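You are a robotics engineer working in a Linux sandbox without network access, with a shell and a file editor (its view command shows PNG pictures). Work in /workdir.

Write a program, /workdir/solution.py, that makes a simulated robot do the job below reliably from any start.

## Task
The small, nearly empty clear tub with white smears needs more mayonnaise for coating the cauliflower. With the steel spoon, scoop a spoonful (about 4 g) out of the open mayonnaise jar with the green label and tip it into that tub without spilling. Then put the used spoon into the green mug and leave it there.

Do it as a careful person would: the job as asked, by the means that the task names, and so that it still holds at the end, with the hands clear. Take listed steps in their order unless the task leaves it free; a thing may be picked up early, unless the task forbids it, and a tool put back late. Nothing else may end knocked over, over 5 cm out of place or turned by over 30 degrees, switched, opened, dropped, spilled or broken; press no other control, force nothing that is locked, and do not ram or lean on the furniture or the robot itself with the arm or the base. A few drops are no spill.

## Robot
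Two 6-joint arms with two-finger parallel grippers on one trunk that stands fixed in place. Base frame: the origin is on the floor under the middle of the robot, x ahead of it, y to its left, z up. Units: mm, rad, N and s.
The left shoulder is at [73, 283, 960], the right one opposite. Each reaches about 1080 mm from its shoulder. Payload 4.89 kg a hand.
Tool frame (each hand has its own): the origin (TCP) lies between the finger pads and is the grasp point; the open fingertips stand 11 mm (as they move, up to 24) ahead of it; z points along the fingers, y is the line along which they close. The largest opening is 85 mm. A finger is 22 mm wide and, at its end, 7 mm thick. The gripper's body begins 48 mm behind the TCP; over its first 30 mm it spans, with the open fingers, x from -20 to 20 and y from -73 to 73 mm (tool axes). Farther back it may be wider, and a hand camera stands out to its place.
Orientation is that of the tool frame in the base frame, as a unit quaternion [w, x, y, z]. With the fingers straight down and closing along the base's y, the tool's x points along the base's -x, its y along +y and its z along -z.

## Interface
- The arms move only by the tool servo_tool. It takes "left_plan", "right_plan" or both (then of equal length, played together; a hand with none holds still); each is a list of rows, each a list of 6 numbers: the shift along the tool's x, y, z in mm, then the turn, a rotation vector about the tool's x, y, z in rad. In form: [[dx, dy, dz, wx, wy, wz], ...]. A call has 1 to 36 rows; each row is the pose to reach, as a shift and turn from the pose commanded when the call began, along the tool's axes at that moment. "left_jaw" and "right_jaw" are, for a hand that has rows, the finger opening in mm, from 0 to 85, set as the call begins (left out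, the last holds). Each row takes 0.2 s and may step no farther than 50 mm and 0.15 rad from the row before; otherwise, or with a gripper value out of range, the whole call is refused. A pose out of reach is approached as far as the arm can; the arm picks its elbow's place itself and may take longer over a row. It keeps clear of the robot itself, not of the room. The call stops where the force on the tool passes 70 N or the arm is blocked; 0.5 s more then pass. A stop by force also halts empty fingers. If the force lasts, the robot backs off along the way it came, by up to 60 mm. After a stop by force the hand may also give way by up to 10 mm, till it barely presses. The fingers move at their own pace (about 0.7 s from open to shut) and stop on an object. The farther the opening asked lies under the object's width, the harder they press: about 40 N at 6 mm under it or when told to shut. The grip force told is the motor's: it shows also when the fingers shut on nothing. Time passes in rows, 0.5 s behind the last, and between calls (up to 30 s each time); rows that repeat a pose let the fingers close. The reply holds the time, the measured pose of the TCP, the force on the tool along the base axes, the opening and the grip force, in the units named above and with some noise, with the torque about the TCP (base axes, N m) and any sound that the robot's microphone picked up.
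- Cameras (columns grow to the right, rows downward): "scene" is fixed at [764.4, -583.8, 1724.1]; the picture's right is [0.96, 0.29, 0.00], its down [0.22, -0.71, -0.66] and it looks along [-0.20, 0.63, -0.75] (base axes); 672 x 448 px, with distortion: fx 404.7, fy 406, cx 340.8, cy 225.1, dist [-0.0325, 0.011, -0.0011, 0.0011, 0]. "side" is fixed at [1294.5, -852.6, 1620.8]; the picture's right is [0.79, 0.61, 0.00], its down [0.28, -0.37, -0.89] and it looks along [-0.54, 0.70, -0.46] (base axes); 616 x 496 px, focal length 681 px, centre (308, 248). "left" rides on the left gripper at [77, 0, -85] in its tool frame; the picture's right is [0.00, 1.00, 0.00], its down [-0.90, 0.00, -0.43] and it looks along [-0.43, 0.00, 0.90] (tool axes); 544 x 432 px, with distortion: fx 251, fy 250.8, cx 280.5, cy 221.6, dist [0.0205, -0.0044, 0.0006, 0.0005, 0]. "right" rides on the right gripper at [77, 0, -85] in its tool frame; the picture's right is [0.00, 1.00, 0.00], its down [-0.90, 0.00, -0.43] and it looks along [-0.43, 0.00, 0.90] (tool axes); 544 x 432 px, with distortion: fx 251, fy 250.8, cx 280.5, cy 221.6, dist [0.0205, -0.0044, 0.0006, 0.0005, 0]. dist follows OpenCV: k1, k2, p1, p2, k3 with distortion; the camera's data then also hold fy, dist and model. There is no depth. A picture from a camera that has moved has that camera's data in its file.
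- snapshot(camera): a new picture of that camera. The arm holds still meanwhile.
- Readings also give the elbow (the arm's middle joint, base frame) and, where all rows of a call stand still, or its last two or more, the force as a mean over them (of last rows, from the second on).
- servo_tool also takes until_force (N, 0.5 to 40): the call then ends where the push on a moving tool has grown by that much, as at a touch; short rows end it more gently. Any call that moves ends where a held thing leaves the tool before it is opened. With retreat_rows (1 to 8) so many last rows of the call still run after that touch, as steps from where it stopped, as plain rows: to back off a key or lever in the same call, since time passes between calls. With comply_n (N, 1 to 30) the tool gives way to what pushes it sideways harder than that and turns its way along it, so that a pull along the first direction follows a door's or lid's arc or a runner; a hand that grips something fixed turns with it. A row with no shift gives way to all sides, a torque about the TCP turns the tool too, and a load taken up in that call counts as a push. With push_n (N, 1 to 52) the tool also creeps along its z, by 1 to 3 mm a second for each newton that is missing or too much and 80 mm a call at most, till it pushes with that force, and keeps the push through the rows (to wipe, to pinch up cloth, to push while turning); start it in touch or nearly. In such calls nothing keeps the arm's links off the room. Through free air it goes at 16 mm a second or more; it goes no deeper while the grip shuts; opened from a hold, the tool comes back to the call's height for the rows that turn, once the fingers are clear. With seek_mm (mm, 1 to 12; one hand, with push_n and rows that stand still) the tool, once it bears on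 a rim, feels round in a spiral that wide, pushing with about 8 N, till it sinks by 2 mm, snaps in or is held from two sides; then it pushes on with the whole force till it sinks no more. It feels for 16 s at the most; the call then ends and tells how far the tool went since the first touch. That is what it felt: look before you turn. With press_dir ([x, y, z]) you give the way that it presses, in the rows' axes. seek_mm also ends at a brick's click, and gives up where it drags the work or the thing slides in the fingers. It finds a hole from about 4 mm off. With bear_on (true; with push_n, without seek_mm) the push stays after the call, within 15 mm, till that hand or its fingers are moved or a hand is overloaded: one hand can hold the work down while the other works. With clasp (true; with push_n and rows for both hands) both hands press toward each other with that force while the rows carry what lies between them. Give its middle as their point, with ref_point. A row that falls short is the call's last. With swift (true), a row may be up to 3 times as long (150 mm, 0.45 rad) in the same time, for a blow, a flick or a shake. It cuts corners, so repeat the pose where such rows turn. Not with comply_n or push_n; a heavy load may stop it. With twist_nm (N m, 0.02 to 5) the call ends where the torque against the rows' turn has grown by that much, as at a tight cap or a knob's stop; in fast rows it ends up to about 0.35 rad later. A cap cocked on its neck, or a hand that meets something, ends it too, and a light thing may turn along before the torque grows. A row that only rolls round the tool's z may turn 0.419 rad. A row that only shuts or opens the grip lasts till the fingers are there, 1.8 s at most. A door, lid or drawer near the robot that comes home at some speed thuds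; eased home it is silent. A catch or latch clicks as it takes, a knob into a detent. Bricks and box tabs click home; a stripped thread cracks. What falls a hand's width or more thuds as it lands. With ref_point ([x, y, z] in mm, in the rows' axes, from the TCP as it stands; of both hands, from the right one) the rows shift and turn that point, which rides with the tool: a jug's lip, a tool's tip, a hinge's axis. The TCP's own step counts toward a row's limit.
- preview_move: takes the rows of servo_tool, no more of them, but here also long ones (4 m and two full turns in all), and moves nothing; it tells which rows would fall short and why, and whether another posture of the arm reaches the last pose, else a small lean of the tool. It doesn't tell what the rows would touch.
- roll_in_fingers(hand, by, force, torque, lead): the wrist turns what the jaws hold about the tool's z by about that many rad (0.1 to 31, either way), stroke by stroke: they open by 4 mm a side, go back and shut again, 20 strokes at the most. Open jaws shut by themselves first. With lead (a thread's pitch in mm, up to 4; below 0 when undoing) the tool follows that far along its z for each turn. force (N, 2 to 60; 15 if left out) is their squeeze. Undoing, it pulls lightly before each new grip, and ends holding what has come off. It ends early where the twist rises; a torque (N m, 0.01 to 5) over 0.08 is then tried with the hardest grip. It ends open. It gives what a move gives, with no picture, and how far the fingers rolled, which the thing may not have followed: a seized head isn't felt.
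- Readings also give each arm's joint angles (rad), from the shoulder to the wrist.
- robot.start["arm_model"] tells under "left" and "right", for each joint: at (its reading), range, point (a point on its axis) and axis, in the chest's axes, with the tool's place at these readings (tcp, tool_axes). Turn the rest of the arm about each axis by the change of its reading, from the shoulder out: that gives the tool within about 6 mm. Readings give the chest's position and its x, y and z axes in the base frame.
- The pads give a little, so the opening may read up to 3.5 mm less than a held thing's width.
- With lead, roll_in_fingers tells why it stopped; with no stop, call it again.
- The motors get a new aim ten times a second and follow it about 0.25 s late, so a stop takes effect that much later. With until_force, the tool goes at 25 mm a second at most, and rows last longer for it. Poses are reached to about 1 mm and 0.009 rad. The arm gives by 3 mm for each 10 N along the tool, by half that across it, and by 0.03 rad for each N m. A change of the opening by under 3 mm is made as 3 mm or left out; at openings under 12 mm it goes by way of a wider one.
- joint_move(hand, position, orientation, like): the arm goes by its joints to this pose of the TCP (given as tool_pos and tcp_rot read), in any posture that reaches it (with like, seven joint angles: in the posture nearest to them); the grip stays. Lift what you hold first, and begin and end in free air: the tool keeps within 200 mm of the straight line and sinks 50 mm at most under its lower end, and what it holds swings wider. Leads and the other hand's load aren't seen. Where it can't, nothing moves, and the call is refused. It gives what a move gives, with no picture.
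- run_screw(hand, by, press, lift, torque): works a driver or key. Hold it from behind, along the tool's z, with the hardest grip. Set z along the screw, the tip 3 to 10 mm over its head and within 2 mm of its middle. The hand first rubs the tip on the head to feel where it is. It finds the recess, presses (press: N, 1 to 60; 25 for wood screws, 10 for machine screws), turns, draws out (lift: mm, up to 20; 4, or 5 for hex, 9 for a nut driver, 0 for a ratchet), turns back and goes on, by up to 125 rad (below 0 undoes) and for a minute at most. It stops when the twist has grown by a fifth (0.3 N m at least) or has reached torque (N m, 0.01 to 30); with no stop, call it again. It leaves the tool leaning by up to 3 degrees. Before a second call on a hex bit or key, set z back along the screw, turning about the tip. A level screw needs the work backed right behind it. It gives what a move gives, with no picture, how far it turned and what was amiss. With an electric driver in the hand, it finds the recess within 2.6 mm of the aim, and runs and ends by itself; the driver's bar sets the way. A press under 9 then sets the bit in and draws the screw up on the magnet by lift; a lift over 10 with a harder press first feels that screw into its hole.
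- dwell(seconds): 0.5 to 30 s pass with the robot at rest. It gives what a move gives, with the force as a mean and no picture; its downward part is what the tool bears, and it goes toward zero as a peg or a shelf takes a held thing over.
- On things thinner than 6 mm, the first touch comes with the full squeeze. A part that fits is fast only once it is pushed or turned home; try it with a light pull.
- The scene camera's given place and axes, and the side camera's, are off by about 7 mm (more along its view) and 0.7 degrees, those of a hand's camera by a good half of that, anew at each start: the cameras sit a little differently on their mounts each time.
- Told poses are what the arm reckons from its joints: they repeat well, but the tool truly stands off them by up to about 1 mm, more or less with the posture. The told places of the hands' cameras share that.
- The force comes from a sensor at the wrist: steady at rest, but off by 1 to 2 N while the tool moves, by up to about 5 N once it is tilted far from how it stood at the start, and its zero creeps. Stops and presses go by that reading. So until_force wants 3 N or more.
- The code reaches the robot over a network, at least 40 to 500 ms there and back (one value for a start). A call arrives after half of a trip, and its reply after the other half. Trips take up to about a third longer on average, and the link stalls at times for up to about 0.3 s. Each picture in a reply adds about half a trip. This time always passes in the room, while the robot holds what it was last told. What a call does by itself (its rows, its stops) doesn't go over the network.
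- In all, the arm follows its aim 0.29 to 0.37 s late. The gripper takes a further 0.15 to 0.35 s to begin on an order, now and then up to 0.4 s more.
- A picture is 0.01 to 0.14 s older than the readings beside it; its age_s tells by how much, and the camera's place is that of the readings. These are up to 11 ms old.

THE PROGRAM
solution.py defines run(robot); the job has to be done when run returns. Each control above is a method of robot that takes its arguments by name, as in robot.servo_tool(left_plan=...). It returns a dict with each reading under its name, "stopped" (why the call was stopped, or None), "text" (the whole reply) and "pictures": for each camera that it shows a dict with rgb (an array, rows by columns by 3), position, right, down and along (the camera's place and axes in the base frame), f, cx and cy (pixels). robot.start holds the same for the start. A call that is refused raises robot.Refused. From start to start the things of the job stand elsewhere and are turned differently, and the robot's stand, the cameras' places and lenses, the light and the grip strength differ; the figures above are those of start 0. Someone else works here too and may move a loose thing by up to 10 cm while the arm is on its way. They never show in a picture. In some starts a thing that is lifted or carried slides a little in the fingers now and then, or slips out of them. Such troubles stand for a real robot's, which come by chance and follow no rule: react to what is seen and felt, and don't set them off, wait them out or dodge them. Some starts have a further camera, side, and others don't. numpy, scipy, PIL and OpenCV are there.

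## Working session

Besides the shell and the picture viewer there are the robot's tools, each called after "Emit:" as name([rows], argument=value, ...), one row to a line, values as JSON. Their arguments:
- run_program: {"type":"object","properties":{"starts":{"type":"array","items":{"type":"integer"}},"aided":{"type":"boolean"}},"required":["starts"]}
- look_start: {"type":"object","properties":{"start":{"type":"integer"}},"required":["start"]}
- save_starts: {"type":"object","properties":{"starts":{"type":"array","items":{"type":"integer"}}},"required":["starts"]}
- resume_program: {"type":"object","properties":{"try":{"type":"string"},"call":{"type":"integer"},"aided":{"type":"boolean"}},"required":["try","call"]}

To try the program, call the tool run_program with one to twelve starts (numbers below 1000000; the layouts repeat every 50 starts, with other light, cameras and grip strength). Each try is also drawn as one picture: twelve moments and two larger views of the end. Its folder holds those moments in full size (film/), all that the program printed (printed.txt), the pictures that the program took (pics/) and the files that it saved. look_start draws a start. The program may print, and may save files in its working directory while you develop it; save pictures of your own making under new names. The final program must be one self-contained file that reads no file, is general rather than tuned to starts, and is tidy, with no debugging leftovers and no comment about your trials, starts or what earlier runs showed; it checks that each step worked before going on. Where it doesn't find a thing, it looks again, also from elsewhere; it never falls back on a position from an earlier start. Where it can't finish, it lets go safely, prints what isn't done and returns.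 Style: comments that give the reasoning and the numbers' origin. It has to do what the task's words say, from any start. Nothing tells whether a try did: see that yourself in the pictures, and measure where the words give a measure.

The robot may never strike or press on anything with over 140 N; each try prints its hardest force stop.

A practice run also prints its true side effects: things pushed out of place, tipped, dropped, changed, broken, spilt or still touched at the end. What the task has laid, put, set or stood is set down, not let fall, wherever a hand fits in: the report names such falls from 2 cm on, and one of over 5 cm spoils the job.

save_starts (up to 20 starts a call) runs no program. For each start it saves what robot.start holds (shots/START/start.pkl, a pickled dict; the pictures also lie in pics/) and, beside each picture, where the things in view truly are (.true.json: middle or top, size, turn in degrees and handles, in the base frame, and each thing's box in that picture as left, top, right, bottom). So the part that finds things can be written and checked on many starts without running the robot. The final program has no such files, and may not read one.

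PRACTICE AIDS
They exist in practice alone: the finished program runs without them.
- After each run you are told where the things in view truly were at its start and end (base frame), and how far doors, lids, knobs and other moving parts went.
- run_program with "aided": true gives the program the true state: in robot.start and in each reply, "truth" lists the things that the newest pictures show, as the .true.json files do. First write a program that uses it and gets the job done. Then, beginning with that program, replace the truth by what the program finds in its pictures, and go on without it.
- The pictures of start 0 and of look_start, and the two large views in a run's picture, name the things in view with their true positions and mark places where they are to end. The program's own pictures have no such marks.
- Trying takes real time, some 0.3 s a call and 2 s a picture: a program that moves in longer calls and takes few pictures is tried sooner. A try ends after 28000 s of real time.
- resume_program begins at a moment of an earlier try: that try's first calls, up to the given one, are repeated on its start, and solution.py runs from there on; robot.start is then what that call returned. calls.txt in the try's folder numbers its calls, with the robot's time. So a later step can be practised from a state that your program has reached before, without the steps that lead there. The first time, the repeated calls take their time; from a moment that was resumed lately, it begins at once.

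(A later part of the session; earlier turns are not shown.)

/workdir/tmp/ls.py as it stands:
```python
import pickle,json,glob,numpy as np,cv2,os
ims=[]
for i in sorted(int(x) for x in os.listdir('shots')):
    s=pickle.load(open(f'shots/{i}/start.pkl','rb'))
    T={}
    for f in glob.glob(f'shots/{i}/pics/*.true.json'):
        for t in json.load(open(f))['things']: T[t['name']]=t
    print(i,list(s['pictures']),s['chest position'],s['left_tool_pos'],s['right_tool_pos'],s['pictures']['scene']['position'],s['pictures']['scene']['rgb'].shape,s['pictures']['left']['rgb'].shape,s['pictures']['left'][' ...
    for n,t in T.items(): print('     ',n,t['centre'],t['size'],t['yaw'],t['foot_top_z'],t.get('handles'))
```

```bash
cd /workdir; python3 tmp/ls.py | tail -90 | cut -c1-130; cat > tmp/mont.py <<'E'
import pickle,json,glob,numpy as np,cv2,os,sys
def mont(ims,n):
    h=max(i.shape[0] for i in ims);w=max(i.shape[1] for i in ims)
    R=(len(ims)+n-1)//n
    M=np.zeros((R*h,n*w,3),np.uint8)
    for k,i in enumerate(ims): M[k//n*h:k//n*h+i.shape[0],k%n*w:k%n*w+i.shape[1]]=i
    return M
if __name__=='__main__':
    ims=[]
    for i in range(int(sys.argv[2]),int(sys.argv[3])):
        s=pickle.load(open(f'shots/{i}/start.pkl','rb'))
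        im=s['pictures'][sys.argv[1]]['rgb'][...,::-1].copy()
        cv2.putText(im,str(i),(5,25),0,0.8,(0,0,255),2)
        ims.append(im)
    cv2.imwrite('tmp/m.png',mont(ims,3))
E
python3 tmp/mont.py scene 1 10
```

```text
22 ['scene', 'right', 'left', 'side'] [0.1, 0.1, 960.0] [360.8, 142.4, 1299.2] [434.7, -188.4, 1233.1] [ 793.4 -713.9 1657.6] (448
      spoon [708.0, 292.0, 909.0] [189.0, 39.0, 18.0] 8.0 [900.0, 918.0] [[682.0, 288.0, 908.0]]
      vegan mayonnaise jar [826.0, 114.0, 963.0] [84.0, 84.0, 126.0] -29.0 [900.0, 1026.0] None
      mayonnaise tub [755.0, -86.0, 920.0] [152.0, 149.0, 40.0] 144.0 [900.0, 940.0] None
      mug [691.0, -363.0, 947.0] [116.0, 78.0, 95.0] -54.0 [900.0, 995.0] [[723.0, -406.0, 955.0]]
23 ['scene', 'right', 'left', 'side'] [-0.0, -0.0, 960.0] [440.6, 175.2, 1258.1] [352.3, -162.8, 1275.9] [1022.1 -358.6 1889.9] (4
      spoon [743.0, 441.0, 909.0] [189.0, 39.0, 18.0] 104.0 [900.0, 918.0] [[750.0, 415.0, 908.0]]
      vegan mayonnaise jar [682.0, 86.0, 963.0] [84.0, 84.0, 126.0] -173.0 [900.0, 1026.0] None
      mayonnaise tub [673.0, -111.0, 920.0] [152.0, 149.0, 40.0] 13.0 [900.0, 940.0] None
      mug [733.0, -366.0, 947.0] [116.0, 78.0, 95.0] 103.0 [900.0, 995.0] [[720.0, -313.0, 955.0]]
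24 ['scene', 'right', 'left', 'side'] [0.0, -0.1, 960.1] [361.2, 142.2, 1295.4] [506.2, -241.3, 1215.2] [ 895.5 -512.7 1834.8] (44
      spoon [785.0, 480.0, 909.0] [189.0, 39.0, 18.0] 15.0 [900.0, 918.0] [[760.0, 473.0, 908.0]]
      vegan mayonnaise jar [715.0, 37.0, 963.0] [84.0, 84.0, 126.0] 8.0 [900.0, 1026.0] None
      mayonnaise tub [692.0, -110.0, 920.0] [152.0, 149.0, 40.0] 90.0 [900.0, 940.0] None
      mug [712.0, -343.0, 947.0] [116.0, 78.0, 95.0] 130.0 [900.0, 995.0] [[678.0, -302.0, 955.0]]
25 ['scene', 'right', 'left', 'side'] [0.1, 0.1, 960.2] [441.1, 173.3, 1226.0] [426.3, -207.0, 1258.3] [ 633.4  558.3 1663.4] (448
      spoon [785.0, 210.0, 909.0] [189.0, 39.0, 18.0] 19.0 [900.0, 918.0] [[760.0, 201.0, 908.0]]
      vegan mayonnaise jar [730.0, 24.0, 963.0] [84.0, 84.0, 126.0] 77.0 [900.0, 1026.0] None
      mayonnaise tub [713.0, -119.0, 920.0] [152.0, 149.0, 40.0] -88.0 [900.0, 940.0] None
      mug [661.0, -403.0, 947.0] [116.0, 78.0, 95.0] -89.0 [900.0, 995.0] [[662.0, -457.0, 955.0]]
26 ['scene', 'right', 'left', 'side'] [-0.0, -0.0, 960.0] [371.4, 113.3, 1276.0] [500.2, -253.1, 1232.3] [ 473.7  813.5 1566.5] (4
      spoon [707.0, 328.0, 909.0] [189.0, 39.0, 18.0] 91.0 [900.0, 918.0] [[708.0, 302.0, 908.0]]
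      vegan mayonnaise jar [650.0, 141.0, 963.0] [84.0, 84.0, 126.0] -144.0 [900.0, 1026.0] None
      mayonnaise tub [619.0, -149.0, 920.0] [152.0, 149.0, 40.0] -54.0 [900.0, 940.0] None
      mug [585.0, -359.0, 947.0] [116.0, 78.0, 95.0] 165.0 [900.0, 995.0] [[533.0, -345.0, 955.0]]
27 ['scene', 'right', 'left', 'side'] [0.1, -0.1, 960.0] [466.9, 310.2, 1254.5] [377.1, -91.7, 1262.3] [ 937.2 -419.6 1865.6] (448
      spoon [692.0, 506.0, 909.0] [189.0, 39.0, 18.0] 2.0 [900.0, 918.0] [[666.0, 505.0, 908.0]]
      vegan mayonnaise jar [597.0, 227.0, 963.0] [84.0, 84.0, 126.0] 111.0 [900.0, 1026.0] None
      mayonnaise tub [622.0, 16.0, 920.0] [152.0, 149.0, 40.0] -154.0 [900.0, 940.0] None
      mug [694.0, -338.0, 947.0] [116.0, 78.0, 95.0] -49.0 [900.0, 995.0] [[729.0, -378.0, 955.0]]
28 ['scene', 'right', 'left', 'side'] [-0.1, -0.1, 960.1] [483.6, 282.8, 1208.3] [361.1, -142.3, 1273.5] [ 530.9  666.7 1875. ] (4
      spoon [790.0, 510.0, 909.0] [189.0, 39.0, 18.0] 176.0 [900.0, 918.0] [[816.0, 508.0, 908.0]]
      vegan mayonnaise jar [693.0, 181.0, 963.0] [84.0, 84.0, 126.0] -138.0 [900.0, 1026.0] None
      mayonnaise tub [741.0, -97.0, 920.0] [152.0, 149.0, 40.0] -16.0 [900.0, 940.0] None
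      mug [764.0, -293.0, 947.0] [116.0, 78.0, 95.0] -131.0 [900.0, 995.0] [[729.0, -334.0, 955.0]]
29 ['scene', 'right', 'left', 'side'] [-0.0, 0.0, 960.0] [414.3, 231.0, 1271.2] [445.2, -163.5, 1213.9] [ 941.5 -433.5 1828.1] (44
      spoon [664.0, 381.0, 909.0] [189.0, 39.0, 18.0] -105.0 [900.0, 918.0] [[671.0, 406.0, 908.0]]
      vegan mayonnaise jar [809.0, 133.0, 963.0] [84.0, 84.0, 126.0] -166.0 [900.0, 1026.0] None
      mayonnaise tub [723.0, -79.0, 920.0] [152.0, 149.0, 40.0] -6.0 [900.0, 940.0] None
      mug [770.0, -312.0, 947.0] [116.0, 78.0, 95.0] -175.0 [900.0, 995.0] [[717.0, -316.0, 955.0]]
30 ['scene', 'right', 'left', 'side'] [0.0, 0.2, 960.2] [506.6, 239.6, 1207.4] [378.1, -90.2, 1270.4] [ 739.9 -560.6 1611.6] (448,
      spoon [723.0, 338.0, 909.0] [189.0, 39.0, 18.0] 41.0 [900.0, 918.0] [[703.0, 320.0, 908.0]]
      vegan mayonnaise jar [673.0, 150.0, 963.0] [84.0, 84.0, 126.0] 1.0 [900.0, 1026.0] None
      mayonnaise tub [708.0, -46.0, 920.0] [152.0, 149.0, 40.0] 162.0 [900.0, 940.0] None
      mug [691.0, -200.0, 947.0] [116.0, 78.0, 95.0] 179.0 [900.0, 995.0] [[637.0, -199.0, 955.0]]
31 ['scene', 'right', 'left', 'side'] [-0.2, 0.0, 960.0] [418.0, 224.3, 1277.9] [372.9, -107.5, 1297.4] [1150.7  -66.3 1905.9] (44
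      spoon [649.0, 474.0, 909.0] [189.0, 39.0, 18.0] 31.0 [900.0, 918.0] [[627.0, 460.0, 908.0]]
      vegan mayonnaise jar [626.0, 184.0, 963.0] [84.0, 84.0, 126.0] 31.0 [900.0, 1026.0] None
      mayonnaise tub [687.0, -10.0, 920.0] [152.0, 149.0, 40.0] 103.0 [900.0, 940.0] None
      mug [728.0, -359.0, 947.0] [116.0, 78.0, 95.0] 68.0 [900.0, 995.0] [[748.0, -309.0, 955.0]]
32 ['scene', 'right', 'left', 'side'] [0.2, 0.0, 959.9] [491.6, 271.0, 1218.8] [365.6, -131.3, 1283.2] [ 909.8 -439.9 1796.2] (448
      spoon [688.0, 396.0, 909.0] [189.0, 39.0, 18.0] -59.0 [900.0, 918.0] [[674.0, 418.0, 908.0]]
      vegan mayonnaise jar [631.0, 71.0, 963.0] [84.0, 84.0, 126.0] 38.0 [900.0, 1026.0] None
      mayonnaise tub [670.0, -100.0, 920.0] [152.0, 149.0, 40.0] -90.0 [900.0, 940.0] None
      mug [704.0, -270.0, 947.0] [116.0, 78.0, 95.0] 57.0 [900.0, 995.0] [[732.0, -225.0, 955.0]]
33 ['scene', 'right', 'left', 'side'] [0.1, 0.2, 960.0] [446.5, 159.6, 1251.5] [430.8, -197.7, 1266.0] [ 870.6  570.2 1701.2] (448
      spoon [673.0, 306.0, 909.0] [189.0, 39.0, 18.0] -13.0 [900.0, 918.0] [[647.0, 312.0, 908.0]]
      vegan mayonnaise jar [632.0, 141.0, 963.0] [84.0, 84.0, 126.0] 134.0 [900.0, 1026.0] None
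      mayonnaise tub [677.0, -70.0, 920.0] [152.0, 149.0, 40.0] -124.0 [900.0, 940.0] None
      mug [728.0, -304.0, 947.0] [116.0, 78.0, 95.0] 61.0 [900.0, 995.0] [[753.0, -257.0, 955.0]]
34 ['scene', 'right', 'left', 'side'] [-0.1, -0.1, 960.1] [348.5, 171.3, 1283.5] [438.4, -180.2, 1260.5] [ 416.2 -848.6 1621.4] (4
      spoon [724.0, 510.0, 909.0] [189.0, 39.0, 18.0] -73.0 [900.0, 918.0] [[716.0, 535.0, 908.0]]
      vegan mayonnaise jar [724.0, 163.0, 963.0] [84.0, 84.0, 126.0] -70.0 [900.0, 1026.0] None
      mayonnaise tub [775.0, -218.0, 920.0] [152.0, 149.0, 40.0] 76.0 [900.0, 940.0] None
      mug [796.0, -416.0, 947.0] [116.0, 78.0, 95.0] -56.0 [900.0, 995.0] [[826.0, -460.0, 955.0]]
35 ['scene', 'right', 'left', 'side'] [0.0, 0.0, 960.1] [533.6, 364.8, 1218.9] [467.3, -81.9, 1186.6] [ 895.6 -954.3 1767.3] (448,
      spoon [748.0, 454.0, 909.0] [189.0, 39.0, 18.0] 168.0 [900.0, 918.0] [[774.0, 448.0, 908.0]]
      vegan mayonnaise jar [753.0, 254.0, 963.0] [84.0, 84.0, 126.0] -25.0 [900.0, 1026.0] None
      mayonnaise tub [707.0, 50.0, 920.0] [152.0, 149.0, 40.0] -97.0 [900.0, 940.0] None
      mug [737.0, -267.0, 947.0] [116.0, 78.0, 95.0] -154.0 [900.0, 995.0] [[688.0, -290.0, 955.0]]
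36 ['scene', 'right', 'left', 'side'] [0.0, -0.1, 959.9] [499.8, 253.1, 1219.2] [442.2, -172.2, 1225.9] [1127.7 -649.  1634.1] (44
      spoon [740.0, 332.0, 909.0] [189.0, 39.0, 18.0] -49.0 [900.0, 918.0] [[723.0, 352.0, 908.0]]
      vegan mayonnaise jar [728.0, 95.0, 963.0] [84.0, 84.0, 126.0] 103.0 [900.0, 1026.0] None
      mayonnaise tub [736.0, -61.0, 920.0] [152.0, 149.0, 40.0] 170.0 [900.0, 940.0] None
      mug [808.0, -409.0, 947.0] [116.0, 78.0, 95.0] -90.0 [900.0, 995.0] [[808.0, -463.0, 955.0]]
37 ['scene', 'right', 'left', 'side'] [-0.1, 0.1, 960.0] [445.9, 339.0, 1263.5] [380.8, -73.9, 1237.8] [1168.9  161.7 1810.4] (448
      spoon [642.0, 510.0, 909.0] [189.0, 39.0, 18.0] -111.0 [900.0, 918.0] [[651.0, 535.0, 908.0]]
      vegan mayonnaise jar [641.0, 250.0, 963.0] [84.0, 84.0, 126.0] 29.0 [900.0, 1026.0] None
      mayonnaise tub [640.0, 44.0, 920.0] [152.0, 149.0, 40.0] -117.0 [900.0, 940.0] None
      mug [696.0, -157.0, 947.0] [116.0, 78.0, 95.0] -126.0 [900.0, 995.0] [[665.0, -200.0, 955.0]]
38 ['scene', 'right', 'left', 'side'] [-0.0, -0.2, 960.0] [443.0, 171.1, 1232.5] [443.5, -168.0, 1225.1] [1292.3 -434.6 1569.2] (4
      spoon [766.0, 441.0, 909.0] [189.0, 39.0, 18.0] 154.0 [900.0, 918.0] [[790.0, 429.0, 908.0]]
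      vegan mayonnaise jar [789.0, 144.0, 963.0] [84.0, 84.0, 126.0] 152.0 [900.0, 1026.0] None
      mayonnaise tub [707.0, -97.0, 920.0] [152.0, 149.0, 40.0] -131.0 [900.0, 940.0] None
      mug [713.0, -316.0, 947.0] [116.0, 78.0, 95.0] 38.0 [900.0, 995.0] [[756.0, -283.0, 955.0]]
39 ['scene', 'right', 'left', 'side'] [-0.1, 0.0, 960.1] [437.3, 183.1, 1229.2] [369.8, -116.3, 1261.9] [ 925.7 -660.  1700.1] (44
      spoon [672.0, 439.0, 909.0] [189.0, 39.0, 18.0] 134.0 [900.0, 918.0] [[691.0, 420.0, 908.0]]
      vegan mayonnaise jar [781.0, 149.0, 963.0] [84.0, 84.0, 126.0] 16.0 [900.0, 1026.0] None
      mayonnaise tub [703.0, -108.0, 920.0] [152.0, 149.0, 40.0] 34.0 [900.0, 940.0] None
      mug [693.0, -376.0, 947.0] [116.0, 78.0, 95.0] 53.0 [900.0, 995.0] [[725.0, -333.0, 955.0]]
```

View /workdir/tmp/m.png

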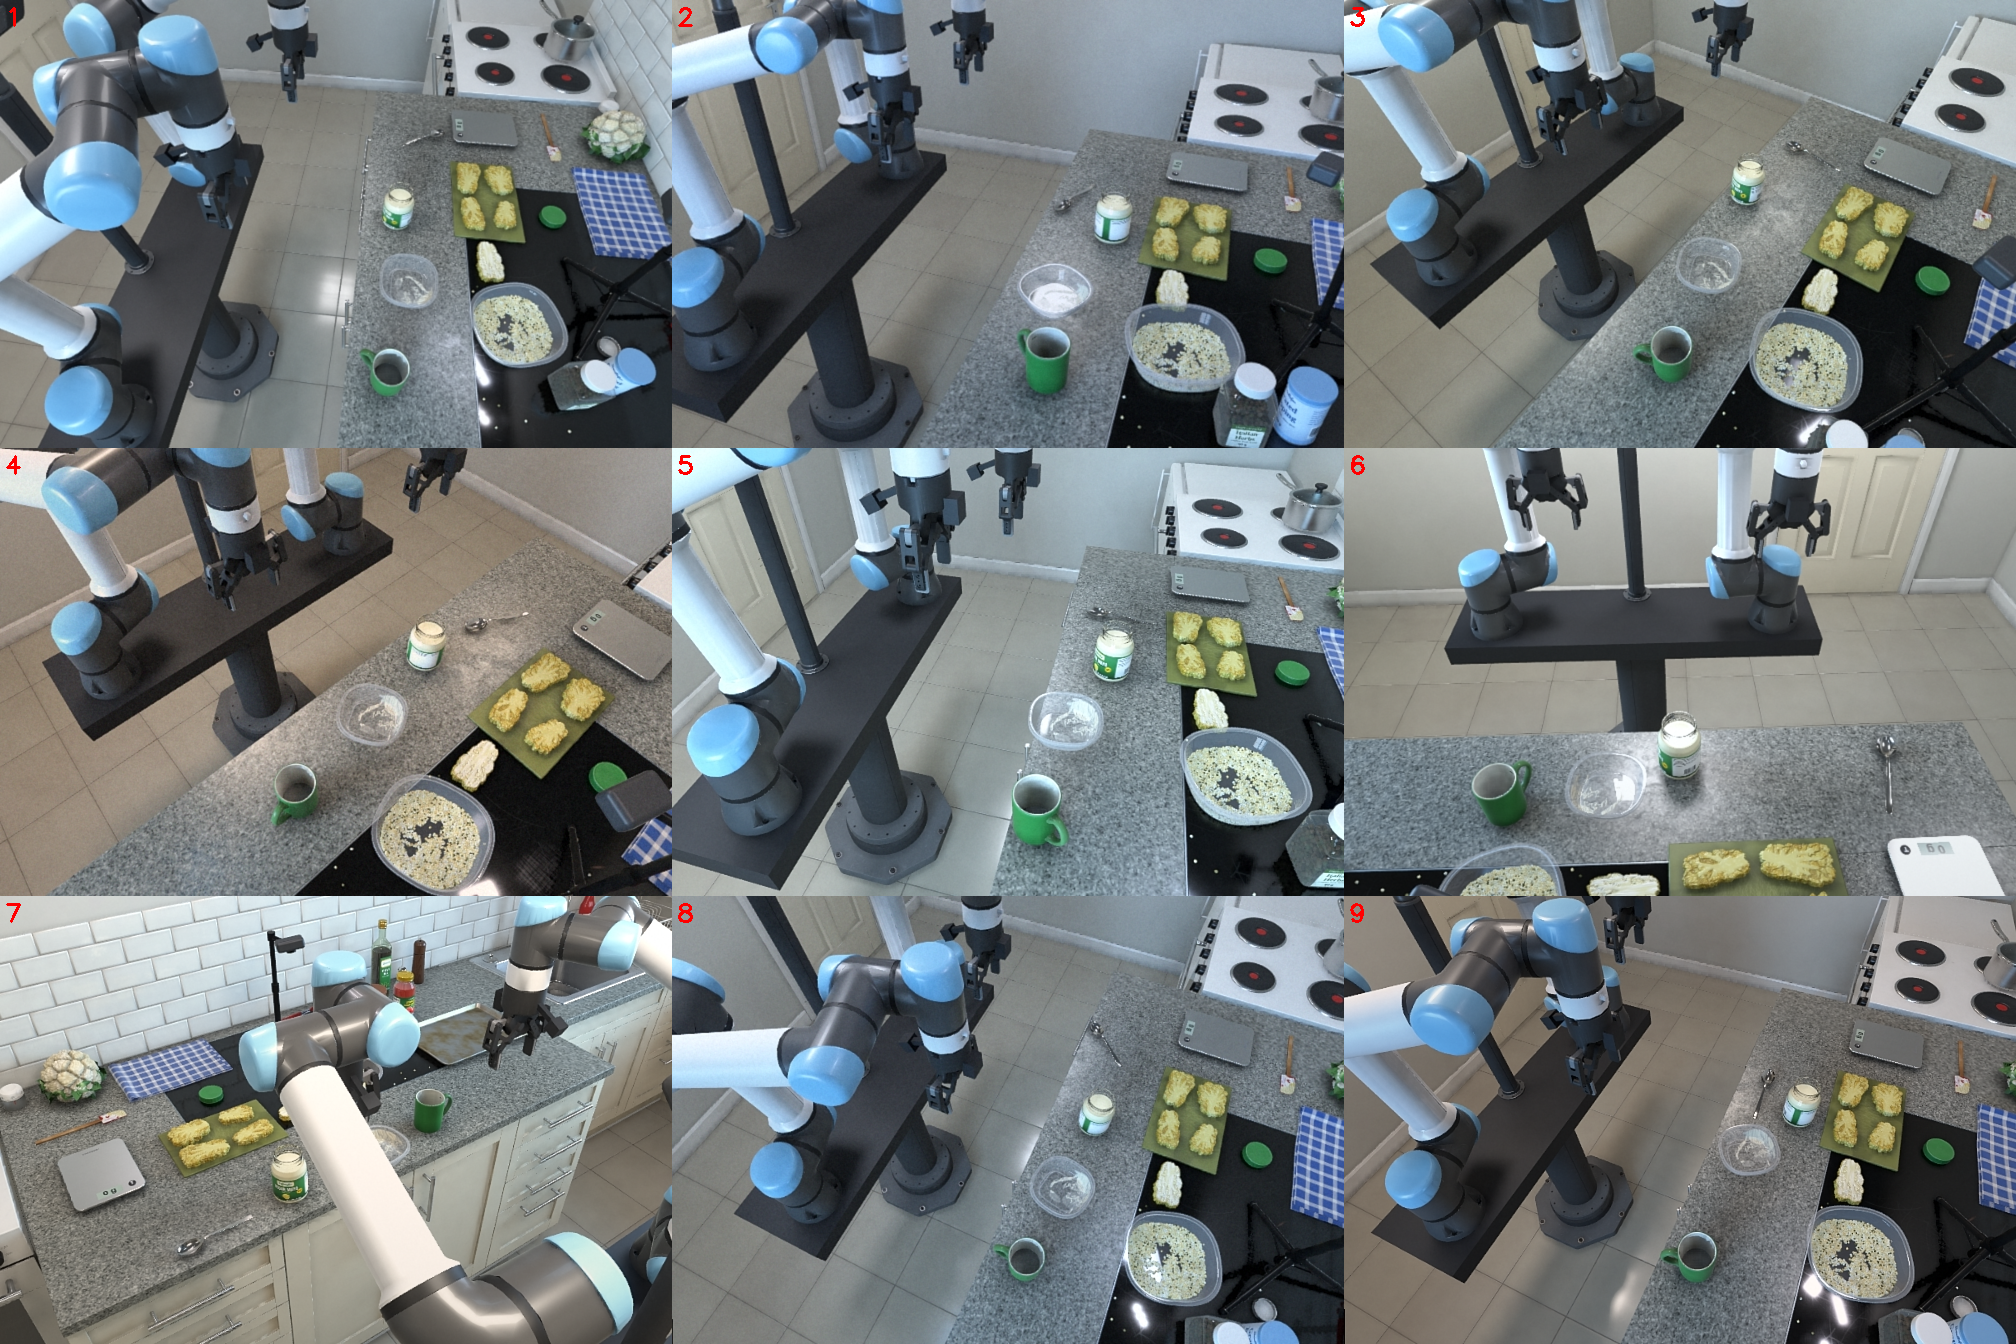

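```bash
cd /workdir; cat > lib0.py <<'E'
import numpy as np, cv2, pickle
from scipy.spatial.transform import Rotation as Rot, Slerp
def q2R(q): return Rot.from_quat([q[1],q[2],q[3],q[0]]).as_matrix()
def unit(v): v=np.asarray(v,float); return v/np.linalg.norm(v)
UP=np.array([0,0,1.])
def frame(yaw,lean):
    """tool x along heading yaw when lean=0, z down; lean turns z toward heading"""
    d=np.array([np.cos(yaw),np.sin(yaw),0])
    z=-UP*np.cos(lean)+d*np.sin(lean); x=d*np.cos(lean)+UP*np.sin(lean)
    return np.column_stack([x,np.cross(z,x),z])
class Arm:
    def __init__(s,robot,h):
        s.robot=robot;s.h=h;s.take(robot.start)
    def take(s,r):
        s.r=r;s.p=np.array(r[s.h+'_tool_pos'],float);s.R=q2R(r[s.h+'_tcp_rot']);return r
    def rows(s,way,v=40,w=0.12):
        out=[];p0,R0=s.p,s.R
        for p,R in way:
            rv=Rot.from_matrix(R0.T@R).as_rotvec()
            n=int(max(1,np.ceil(np.linalg.norm(p-p0)/v),np.ceil(np.linalg.norm(rv)/w)))
            for k in range(1,n+1):
                out.append((p0+(p-p0)*k/n,R0@Rot.from_rotvec(rv*k/n).as_matrix()))
            p0,R0=p,R
        return out
    def go(s,way,v=40,w=0.12,jaw=None,**kw):
        poses=s.rows([(np.array(p,float),R) for p,R in way],v,w)
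        while poses:
            ch,poses=poses[:36],poses[36:]
            plan=[list(map(float,np.r_[s.R.T@(p-s.p),Rot.from_matrix(s.R.T@R).as_rotvec()])) for p,R in ch]
            a={s.h+'_plan':plan}
            if jaw is not None:a[s.h+'_jaw']=float(jaw)
            r=s.take(s.robot.servo_tool(**a,**kw))
            if r['stopped']: print('STOP',r['stopped']);break
        return r
    def snap(s,cam=None):
        r=s.robot.snapshot(camera=cam or s.h);return r
E
cat > e1.py <<'E'
def run(robot):
    T={t['name']:t for t in robot.start['truth']} if isinstance(robot.start['truth'],list) else robot.start['truth']
    print(robot.start['truth'])
    L=Arm(robot,'left');Rr=Arm(robot,'right')
    r=Rr.go([([350,-450,1250],Rr.R)]);print(r['text'],list(r['pictures']),r.keys())
    def look(c,dist,yaw,tilt):
        R=frame(yaw,np.radians(25.5)-tilt)
        along=R@np.array([-0.4316,0,0.9021])
        cam=np.array(c)-along*dist
        p=cam-R@np.array([77,0,-85.])
        L.go([(p,R)]);print('err',L.p-p,L.r['left_joint angles'])
        r=L.snap();print(r['text'],r.keys())
    sp=T['spoon']['centre'];jar=np.array(T['vegan mayonnaise jar']['centre'])+[0,0,63];tub=T['mayonnaise tub']['centre'];mug=np.array(T['mug']['centre'])+[0,0,48]
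    look([700,300,900],450,np.pi,0)
    look(sp,250,np.pi,0)
    look(sp,170,np.pi,0.2)
    L.go([(L.p+[0,0,150],L.R)])
    look(jar,160,np.pi,0)
    look(jar-[0,0,40],220,np.pi,0.8)
    L.go([(L.p+[0,0,80],L.R)])
    look(tub,300,np.pi,0)
    look(tub,200,np.pi,0)
    L.go([(L.p+[0,0,150],L.R)])
    look(mug,200,np.pi,0)
    print(robot.dwell(seconds=2)['text'])
    print(robot.preview_move(left_plan=[[0,0,-50,0,0,0],[500,500,0,0,0,1]]))
E
cat lib0.py e1.py > solution.py
```

```text
(no output)
```

Emit:
run_program(starts=[0], aided=true)

```text
start 0: the program ran to its end; ended at 25 s after 22 calls; force stops 0; side effects: none; picture: runs/003_start0/film.png
truly, at the start (base frame, mm): spoon middle [715.0, 528.0, 909.0], turned 10.0 degrees; vegan mayonnaise jar middle [673.0, 177.0, 963.0], turned -27.0 degrees; mayonnaise tub middle [704.0, -28.0, 920.0], turned 104.0 degrees; mug middle [769.0, -249.0, 947.0], turned 22.0 degrees
truly, at the end (base frame, mm): spoon middle [715.0, 528.0, 909.0], turned 10.0 degrees; vegan mayonnaise jar middle [673.0, 177.0, 963.0], turned -27.0 degrees; mayonnaise tub middle [704.0, -28.0, 920.0], turned 104.0 degrees; mug middle [769.0, -249.0, 947.0], turned 22.0 degrees; mayonnaise-coated cauliflower slice middle [985.0, 61.0, 908.0], turned -84.0 degrees; narrow cauliflower slice middle [950.0, 218.0, 915.0], turned -82.0 degrees; crumb tub middle [1022.0, -125.0, 926.0], turned -73.0 degrees; small cauliflower slice middle [1047.0, 225.0, 915.0], turned -100.0 degrees
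truly, parts that move: kitchen scale tare button slides from 0 (shut) to 2 (open) mm: -0 at the start, -0 to -0 on the way, -0 at the end; top left drawer unit drawer slides from 0 (shut) to 475 (open) mm: 0 at the start, 0 to 0 on the way, 0 at the end; second left drawer unit drawer slides from 0 (shut) to 475 (open) mm: 0 at the start, 0 to 0 on the way, 0 at the end; cooker oven dial turns from 0 (shut) to 260 (open) degrees: 0 at the start, 0 to 0 on the way, 0 at the end
1.482, 0.337]
taken dict_keys(['stopped', 'text', 'taken', 'truth', 'pictures'])
clock: 24.7
left_tool_pos: [706.0, 17.7, 1116.9]
left_tcp_rot: [-0.125, 0.001, 0.992, -0.002]
left_ft_force: [-0.5, 0.6, -0.7]
left_mean force: [-0.44, 0.57, -0.58]
left_torque: [-0.07, -0.03, 0.04]
left_opening: 85.2
left_grasp_force: 0.1
left_joint angles: [0.351, 1.03, 0.0, 0.019, 0.813, 1.482, 0.337]
left_elbow: [400.1, 288.0, 1178.9]
right_tool_pos: [349.8, -449.6, 1250.1]
right_tcp_rot: [0.0, 0.0, 1.0, 0.0]
right_ft_force: [0.3, 0.1, -0.2]
right_mean force: [0.25, 0.1, 0.0]
right_torque: [0.01, 0.04, 0.0]
right_opening: 85.2
right_grasp_force: 0.0
right_joint angles: [-0.579, -0.49, 0.0, 1.649, 1.159, 1.571, -0.579]
right_elbow: [-104.0, -303.9, 1335.0]
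chest position: [-0.0, 0.1, 959.9]
chest axes: [[1.0, 0.0, 0.0], [0.0, 1.0, 0.0], [0.0, 0.0, 1.0]]
{'stopped': None, 'text': 'left hand would fall short: row 1 (row 1: joint 3 at its end (1 is at the shoulder); short by 48.0 mm and 0.0 rad; another posture of the arm reaches the last pose)', 'left hand would fall short': 'row 1 (row 1: joint 3 at its end (1 is at the shoulder); short by 48.0 mm and 0.0 rad; another posture of the arm reaches the last pose)', 'truth': [{'name': 'spoon', 'centre': [715.0, 528.0, 909.0], 'size': [189.0, 39.0, 18.0], 'yaw': 10.0, 'tilt': 0, 'foot_top_z': [900.0, 918.0], 'handles': [[689.0, 523.0, 908.0]]}, {'name': 'vegan mayonnaise jar', 'centre': [673.0, 177.0, 963.0], 'size': [84.0, 84.0, 126.0], 'yaw': -27.0, 'tilt': 0, 'foot_top_z': [900.0, 1026.0]}, {'name': 'mayonnaise tub', 'centre': [704.0, -28.0, 920.0], 'size': [152.0, 149.0, 40.0], 'yaw': 104.0, 'tilt': 0, 'foot_top_z': [900.0, 940.0]}, {'name': 'mug', 'centre': [769.0, -249.0, 947.0], 'size': [116.0, 78.0, 95.0], 'yaw': 22.0, 'tilt': 0, 'foot_top_z': [900.0, 995.0], 'handles': [[818.0, -230.0, 955.0]]}, {'name': 'mayonnaise-coated cauliflower slice', 'centre': [985.0, 61.0, 908.0], 'size': [124.0, 70.0, 17.0], 'yaw': -84.0, 'tilt': 180, 'foot_top_z': [900.0, 917.0]}, {'name': 'narrow cauliflower slice', 'centre': [950.0, 218.0, 915.0], 'size': [119.0, 62.0, 16.0], 'yaw': -82.0, 'tilt': 0, 'foot_top_z': [907.0, 923.0]}, {'name': 'crumb tub', 'centre': [1022.0, -125.0, 926.0], 'size': [202.0, 216.0, 52.0], 'yaw': -73.0, 'tilt': 0, 'foot_top_z': [900.0, 952.0]}, {'name': 'small cauliflower slice', 'centre': [1047.0, 225.0, 915.0], 'size': [100.0, 63.0, 16.0], 'yaw': -100.0, 'tilt': 0, 'foot_top_z': [907.0, 923.0]}], 'pictures': {}}
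```

```bash
cd /workdir; ls runs/003_start0 runs/003_start0/pics; cat runs/003_start0/calls.txt | cut -c1-150; grep -n err runs/003_start0/printed.txt; sed -n 2,22p runs/003_start0/printed.txt | cut -c1-400; cat > tmp/mp.py <<'E'
import sys,glob,cv2
sys.path.insert(0,'/workdir/tmp')
from mont import mont
n=int(sys.argv[1]);sc=float(sys.argv[2])
ims=[]
for f in sys.argv[3:]:
    im=cv2.resize(cv2.imread(f),None,fx=sc,fy=sc,interpolation=cv2.INTER_CUBIC if sc>1 else cv2.INTER_AREA)
    cv2.putText(im,'/'.join(f.split('/')[-3:]).replace('pics/','').replace('.png',''),(5,15),0,0.5,(0,0,255),1)
    ims.append(im)
cv2.imwrite('/workdir/tmp/m.png',mont(ims,n))
E
python3 tmp/mp.py 3 1.2 $(ls runs/003_start0/pics/*left.png | tail -9)
```

```text
runs/003_start0:
calls.txt
film
film.png
pics
printed.txt
solution.py

runs/003_start0/pics:
000_left.json
000_left.png
000_right.json
000_right.png
000_scene.json
000_scene.png
000_side.json
000_side.png
003_left.json
003_left.png
006_left.json
006_left.png
008_left.json
008_left.png
012_left.json
012_left.png
014_left.json
014_left.png
018_left.json
018_left.png
020_left.json
020_left.png
024_left.json
024_left.png
1 2.8 s servo_tool
2 4.9 s servo_tool
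3 5.0 s snapshot
4 7.4 s servo_tool
5 7.5 s snapshot
6 8.7 s servo_tool
7 8.9 s snapshot
8 10.5 s servo_tool
9 13.1 s servo_tool
10 13.1 s snapshot
11 15.3 s servo_tool
12 15.4 s snapshot
13 16.6 s servo_tool
14 19.0 s servo_tool
15 19.0 s snapshot
16 20.0 s servo_tool
17 20.1 s snapshot
18 21.1 s servo_tool
19 22.0 s servo_tool
20 22.1 s snapshot
21 24.7 s dwell
22 24.8 s preview_move
22:err [-53.06933693   4.5          5.05525515] [-0.026, 0.791, 0.0, 0.094, 0.532, 1.58, -0.026]
24:err [-1.80768659  1.3         0.06141003] [-0.307, 0.815, 0.0, 0.607, 0.988, 1.698, -0.274]
26:err [-0.30393891  0.          0.56550242] [-0.325, 0.623, 0.0, 1.133, 1.52, 1.656, -0.319]
28:err [ 0.48505606 -0.2         0.16417972] [0.143, 0.789, 0.0, 0.581, 0.934, 1.511, 0.133]
30:err [0.96502308 0.6        0.3493788 ] [0.216, 0.101, 0.0, 1.735, 2.18, 1.642, 0.206]
32:err [-30.84809918  51.5         14.25987131] [0.347, 1.016, 0.0, 0.024, 0.812, 1.491, 0.335]
34:err [-29.56727401  47.5        103.76294875] [0.349, 1.009, 0.0, 0.07, 0.84, 1.484, 0.335]
36:err [-95.66727401 266.7         31.66294875] [0.351, 1.03, 0.0, 0.019, 0.813, 1.482, 0.337]
clock: 2.8
left_tool_pos: [458.6, 322.7, 1268.1]
left_tcp_rot: [0.0, 0.0, 1.0, 0.0]
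left_ft_force: [-0.2, -0.1, -0.2]
left_torque: [0.02, -0.03, -0.01]
left_opening: 85.2
left_grasp_force: 0.1
left_joint angles: [-0.094, -0.192, 0.0, 1.417, 1.225, 1.571, -0.094]
left_elbow: [-20.1, 405.1, 1377.0]
right_tool_pos: [350.2, -449.2, 1250.2]
right_tcp_rot: [0.001, 0.0, 1.0, 0.002]
right_ft_force: [0.0, 0.3, -0.1]
right_torque: [-0.03, -0.03, -0.01]
right_opening: 85.2
right_grasp_force: 0.1
right_joint angles: [-0.581, -0.49, 0.0, 1.649, 1.157, 1.567, -0.581]
right_elbow: [-104.0, -303.9, 1335.0]
right joints allow a turn about the tool's z of: [3.491, -2.443]
chest position: [0.1, 0.1, 959.9]
chest axes: [[1.0, 0.0, -0.0001], [0.0, 1.0, 0.0], [0.0001, 0.0, 1.0]] [] dict_keys(['stopped', 'text', 'clock', 'left_tool_pos', 'left_tcp_rot', 'left_ft_force', 'left_torque', 'left_opening', 'left_grasp_force', 'left_joint angles', 'left_elbow', 'right_tool_pos', 'right_tcp_rot', 'right_ft_force', 'right_torque', 'right_opening', 'right_grasp_force', 'right_joint angles', 'right_elbow', "right 
err [-53.06933693   4.5          5.05525515] [-0.026, 0.791, 0.0, 0.094, 0.532, 1.58, -0.026]
```

View /workdir/tmp/m.png

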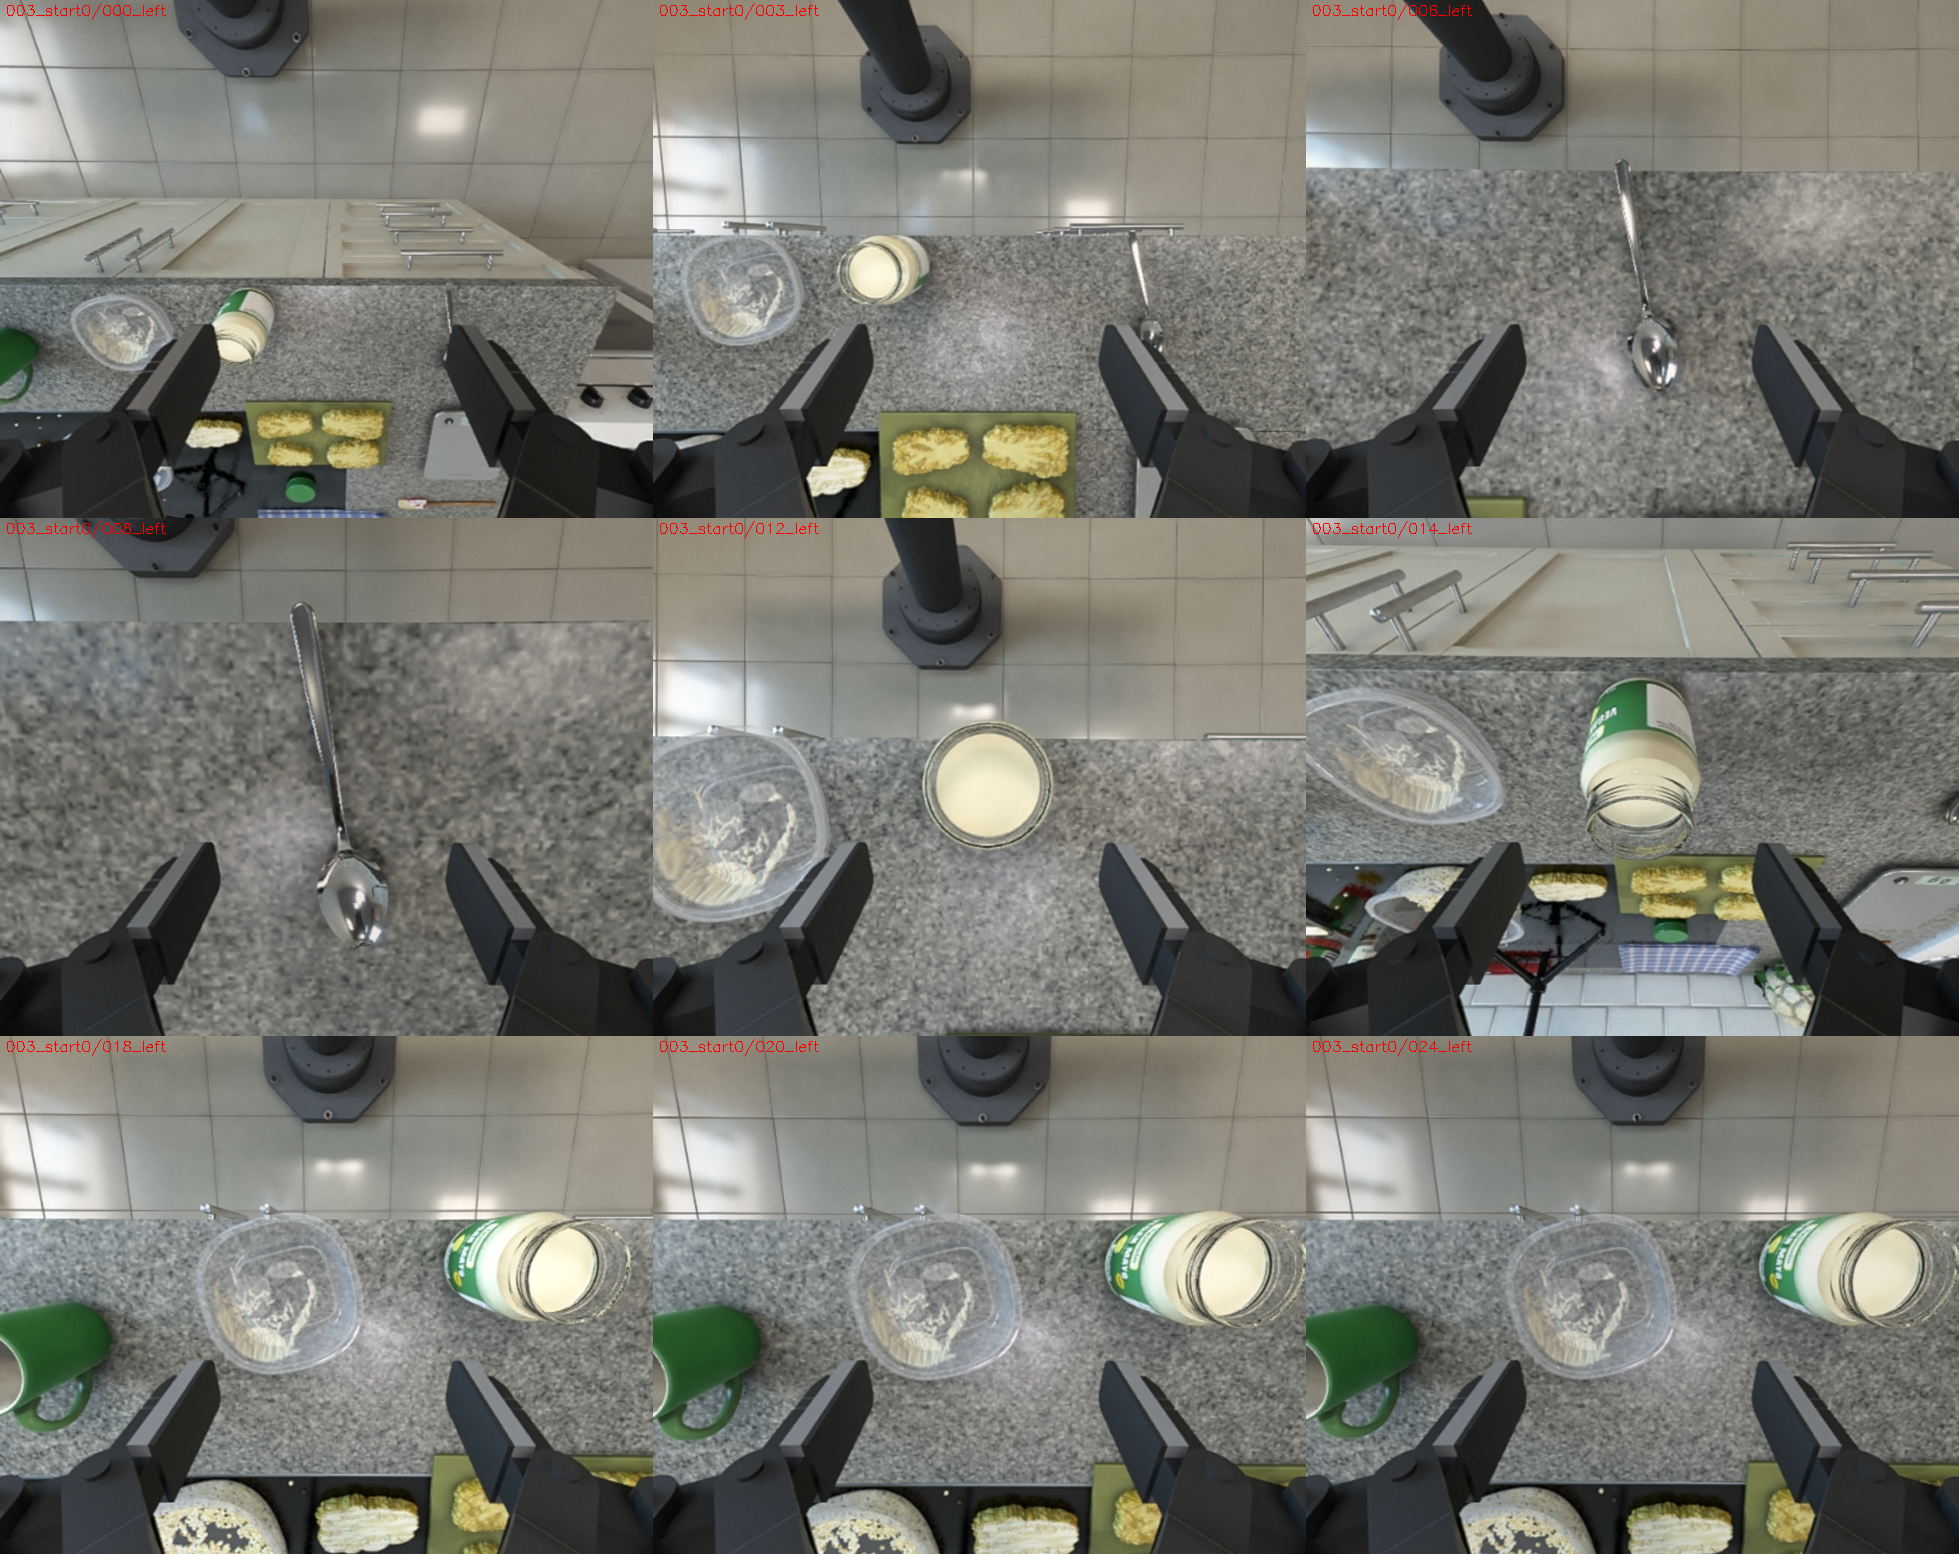

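```bash
cd /workdir; cat > tmp/cam.py <<'E'
import numpy as np,cv2,json
def load(path):
    d=json.load(open(path.replace('.png','.json')))
    d={k:(np.array(v) if isinstance(v,list) else v) for k,v in d.items()}
    d['rgb']=cv2.imread(path)[...,::-1].copy();return d
def proj(c,P):
    P=np.asarray(P,float)-c['position']
    z=P@c['along'];x=P@c['right']/z;y=P@c['down']/z
    if 'dist' in c:
        k1,k2,p1,p2,k3=c['dist'];r=x*x+y*y;g=1+k1*r+k2*r*r+k3*r**3
        x,y=x*g+2*p1*x*y+p2*(r+2*x*x),y*g+p1*(r+2*y*y)+2*p2*x*y
    return np.stack([c['cx']+c['f']*x,c['cy']+c.get('fy',c['f'])*y],-1)
def ortho(c,x0,x1,y0,y1,z,s):
    X,Y=np.meshgrid(np.arange(x0,x1,s),np.arange(y0,y1,s),indexing='ij')
    uv=proj(c,np.stack([X,Y,0*X+z],-1)).astype(np.float32)
    return cv2.remap(c['rgb'],uv[...,0],uv[...,1],cv2.INTER_CUBIC)
E
cat > tmp/t.py <<'E'
import sys;sys.path.insert(0,'tmp')
from cam import *
from mont import mont
ims=[]
for n in ['012','014','018']:
    c=load(f'runs/003_start0/pics/{n}_left.png')
    uv=proj(c,[673,177,990]).astype(int)
    S=4;x0=max(0,min(uv[0]-80,544-160));y0=uv[1]-80
    im=cv2.resize(c['rgb'][y0:y0+160,x0:x0+160,::-1],None,fx=S,fy=S,interpolation=cv2.INTER_CUBIC)
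    ims.append(im.copy())
    a=np.linspace(0,2*np.pi,60)
    for r,z,col in [(34,1026,(0,0,255)),(33,998,(255,0,0)),(42,900,(0,255,0))]:
        for p in proj(c,np.c_[673+r*np.cos(a),177+r*np.sin(a),0*a+z]):
            cv2.circle(im,tuple(((p-[x0,y0]+.5)*S).astype(int)),1,col,-1)
    ims.append(im)
cv2.imwrite('tmp/m.png',mont(ims[::2]+ims[1::2],3))
E
python3 tmp/t.py
```

```text
(no output)
```

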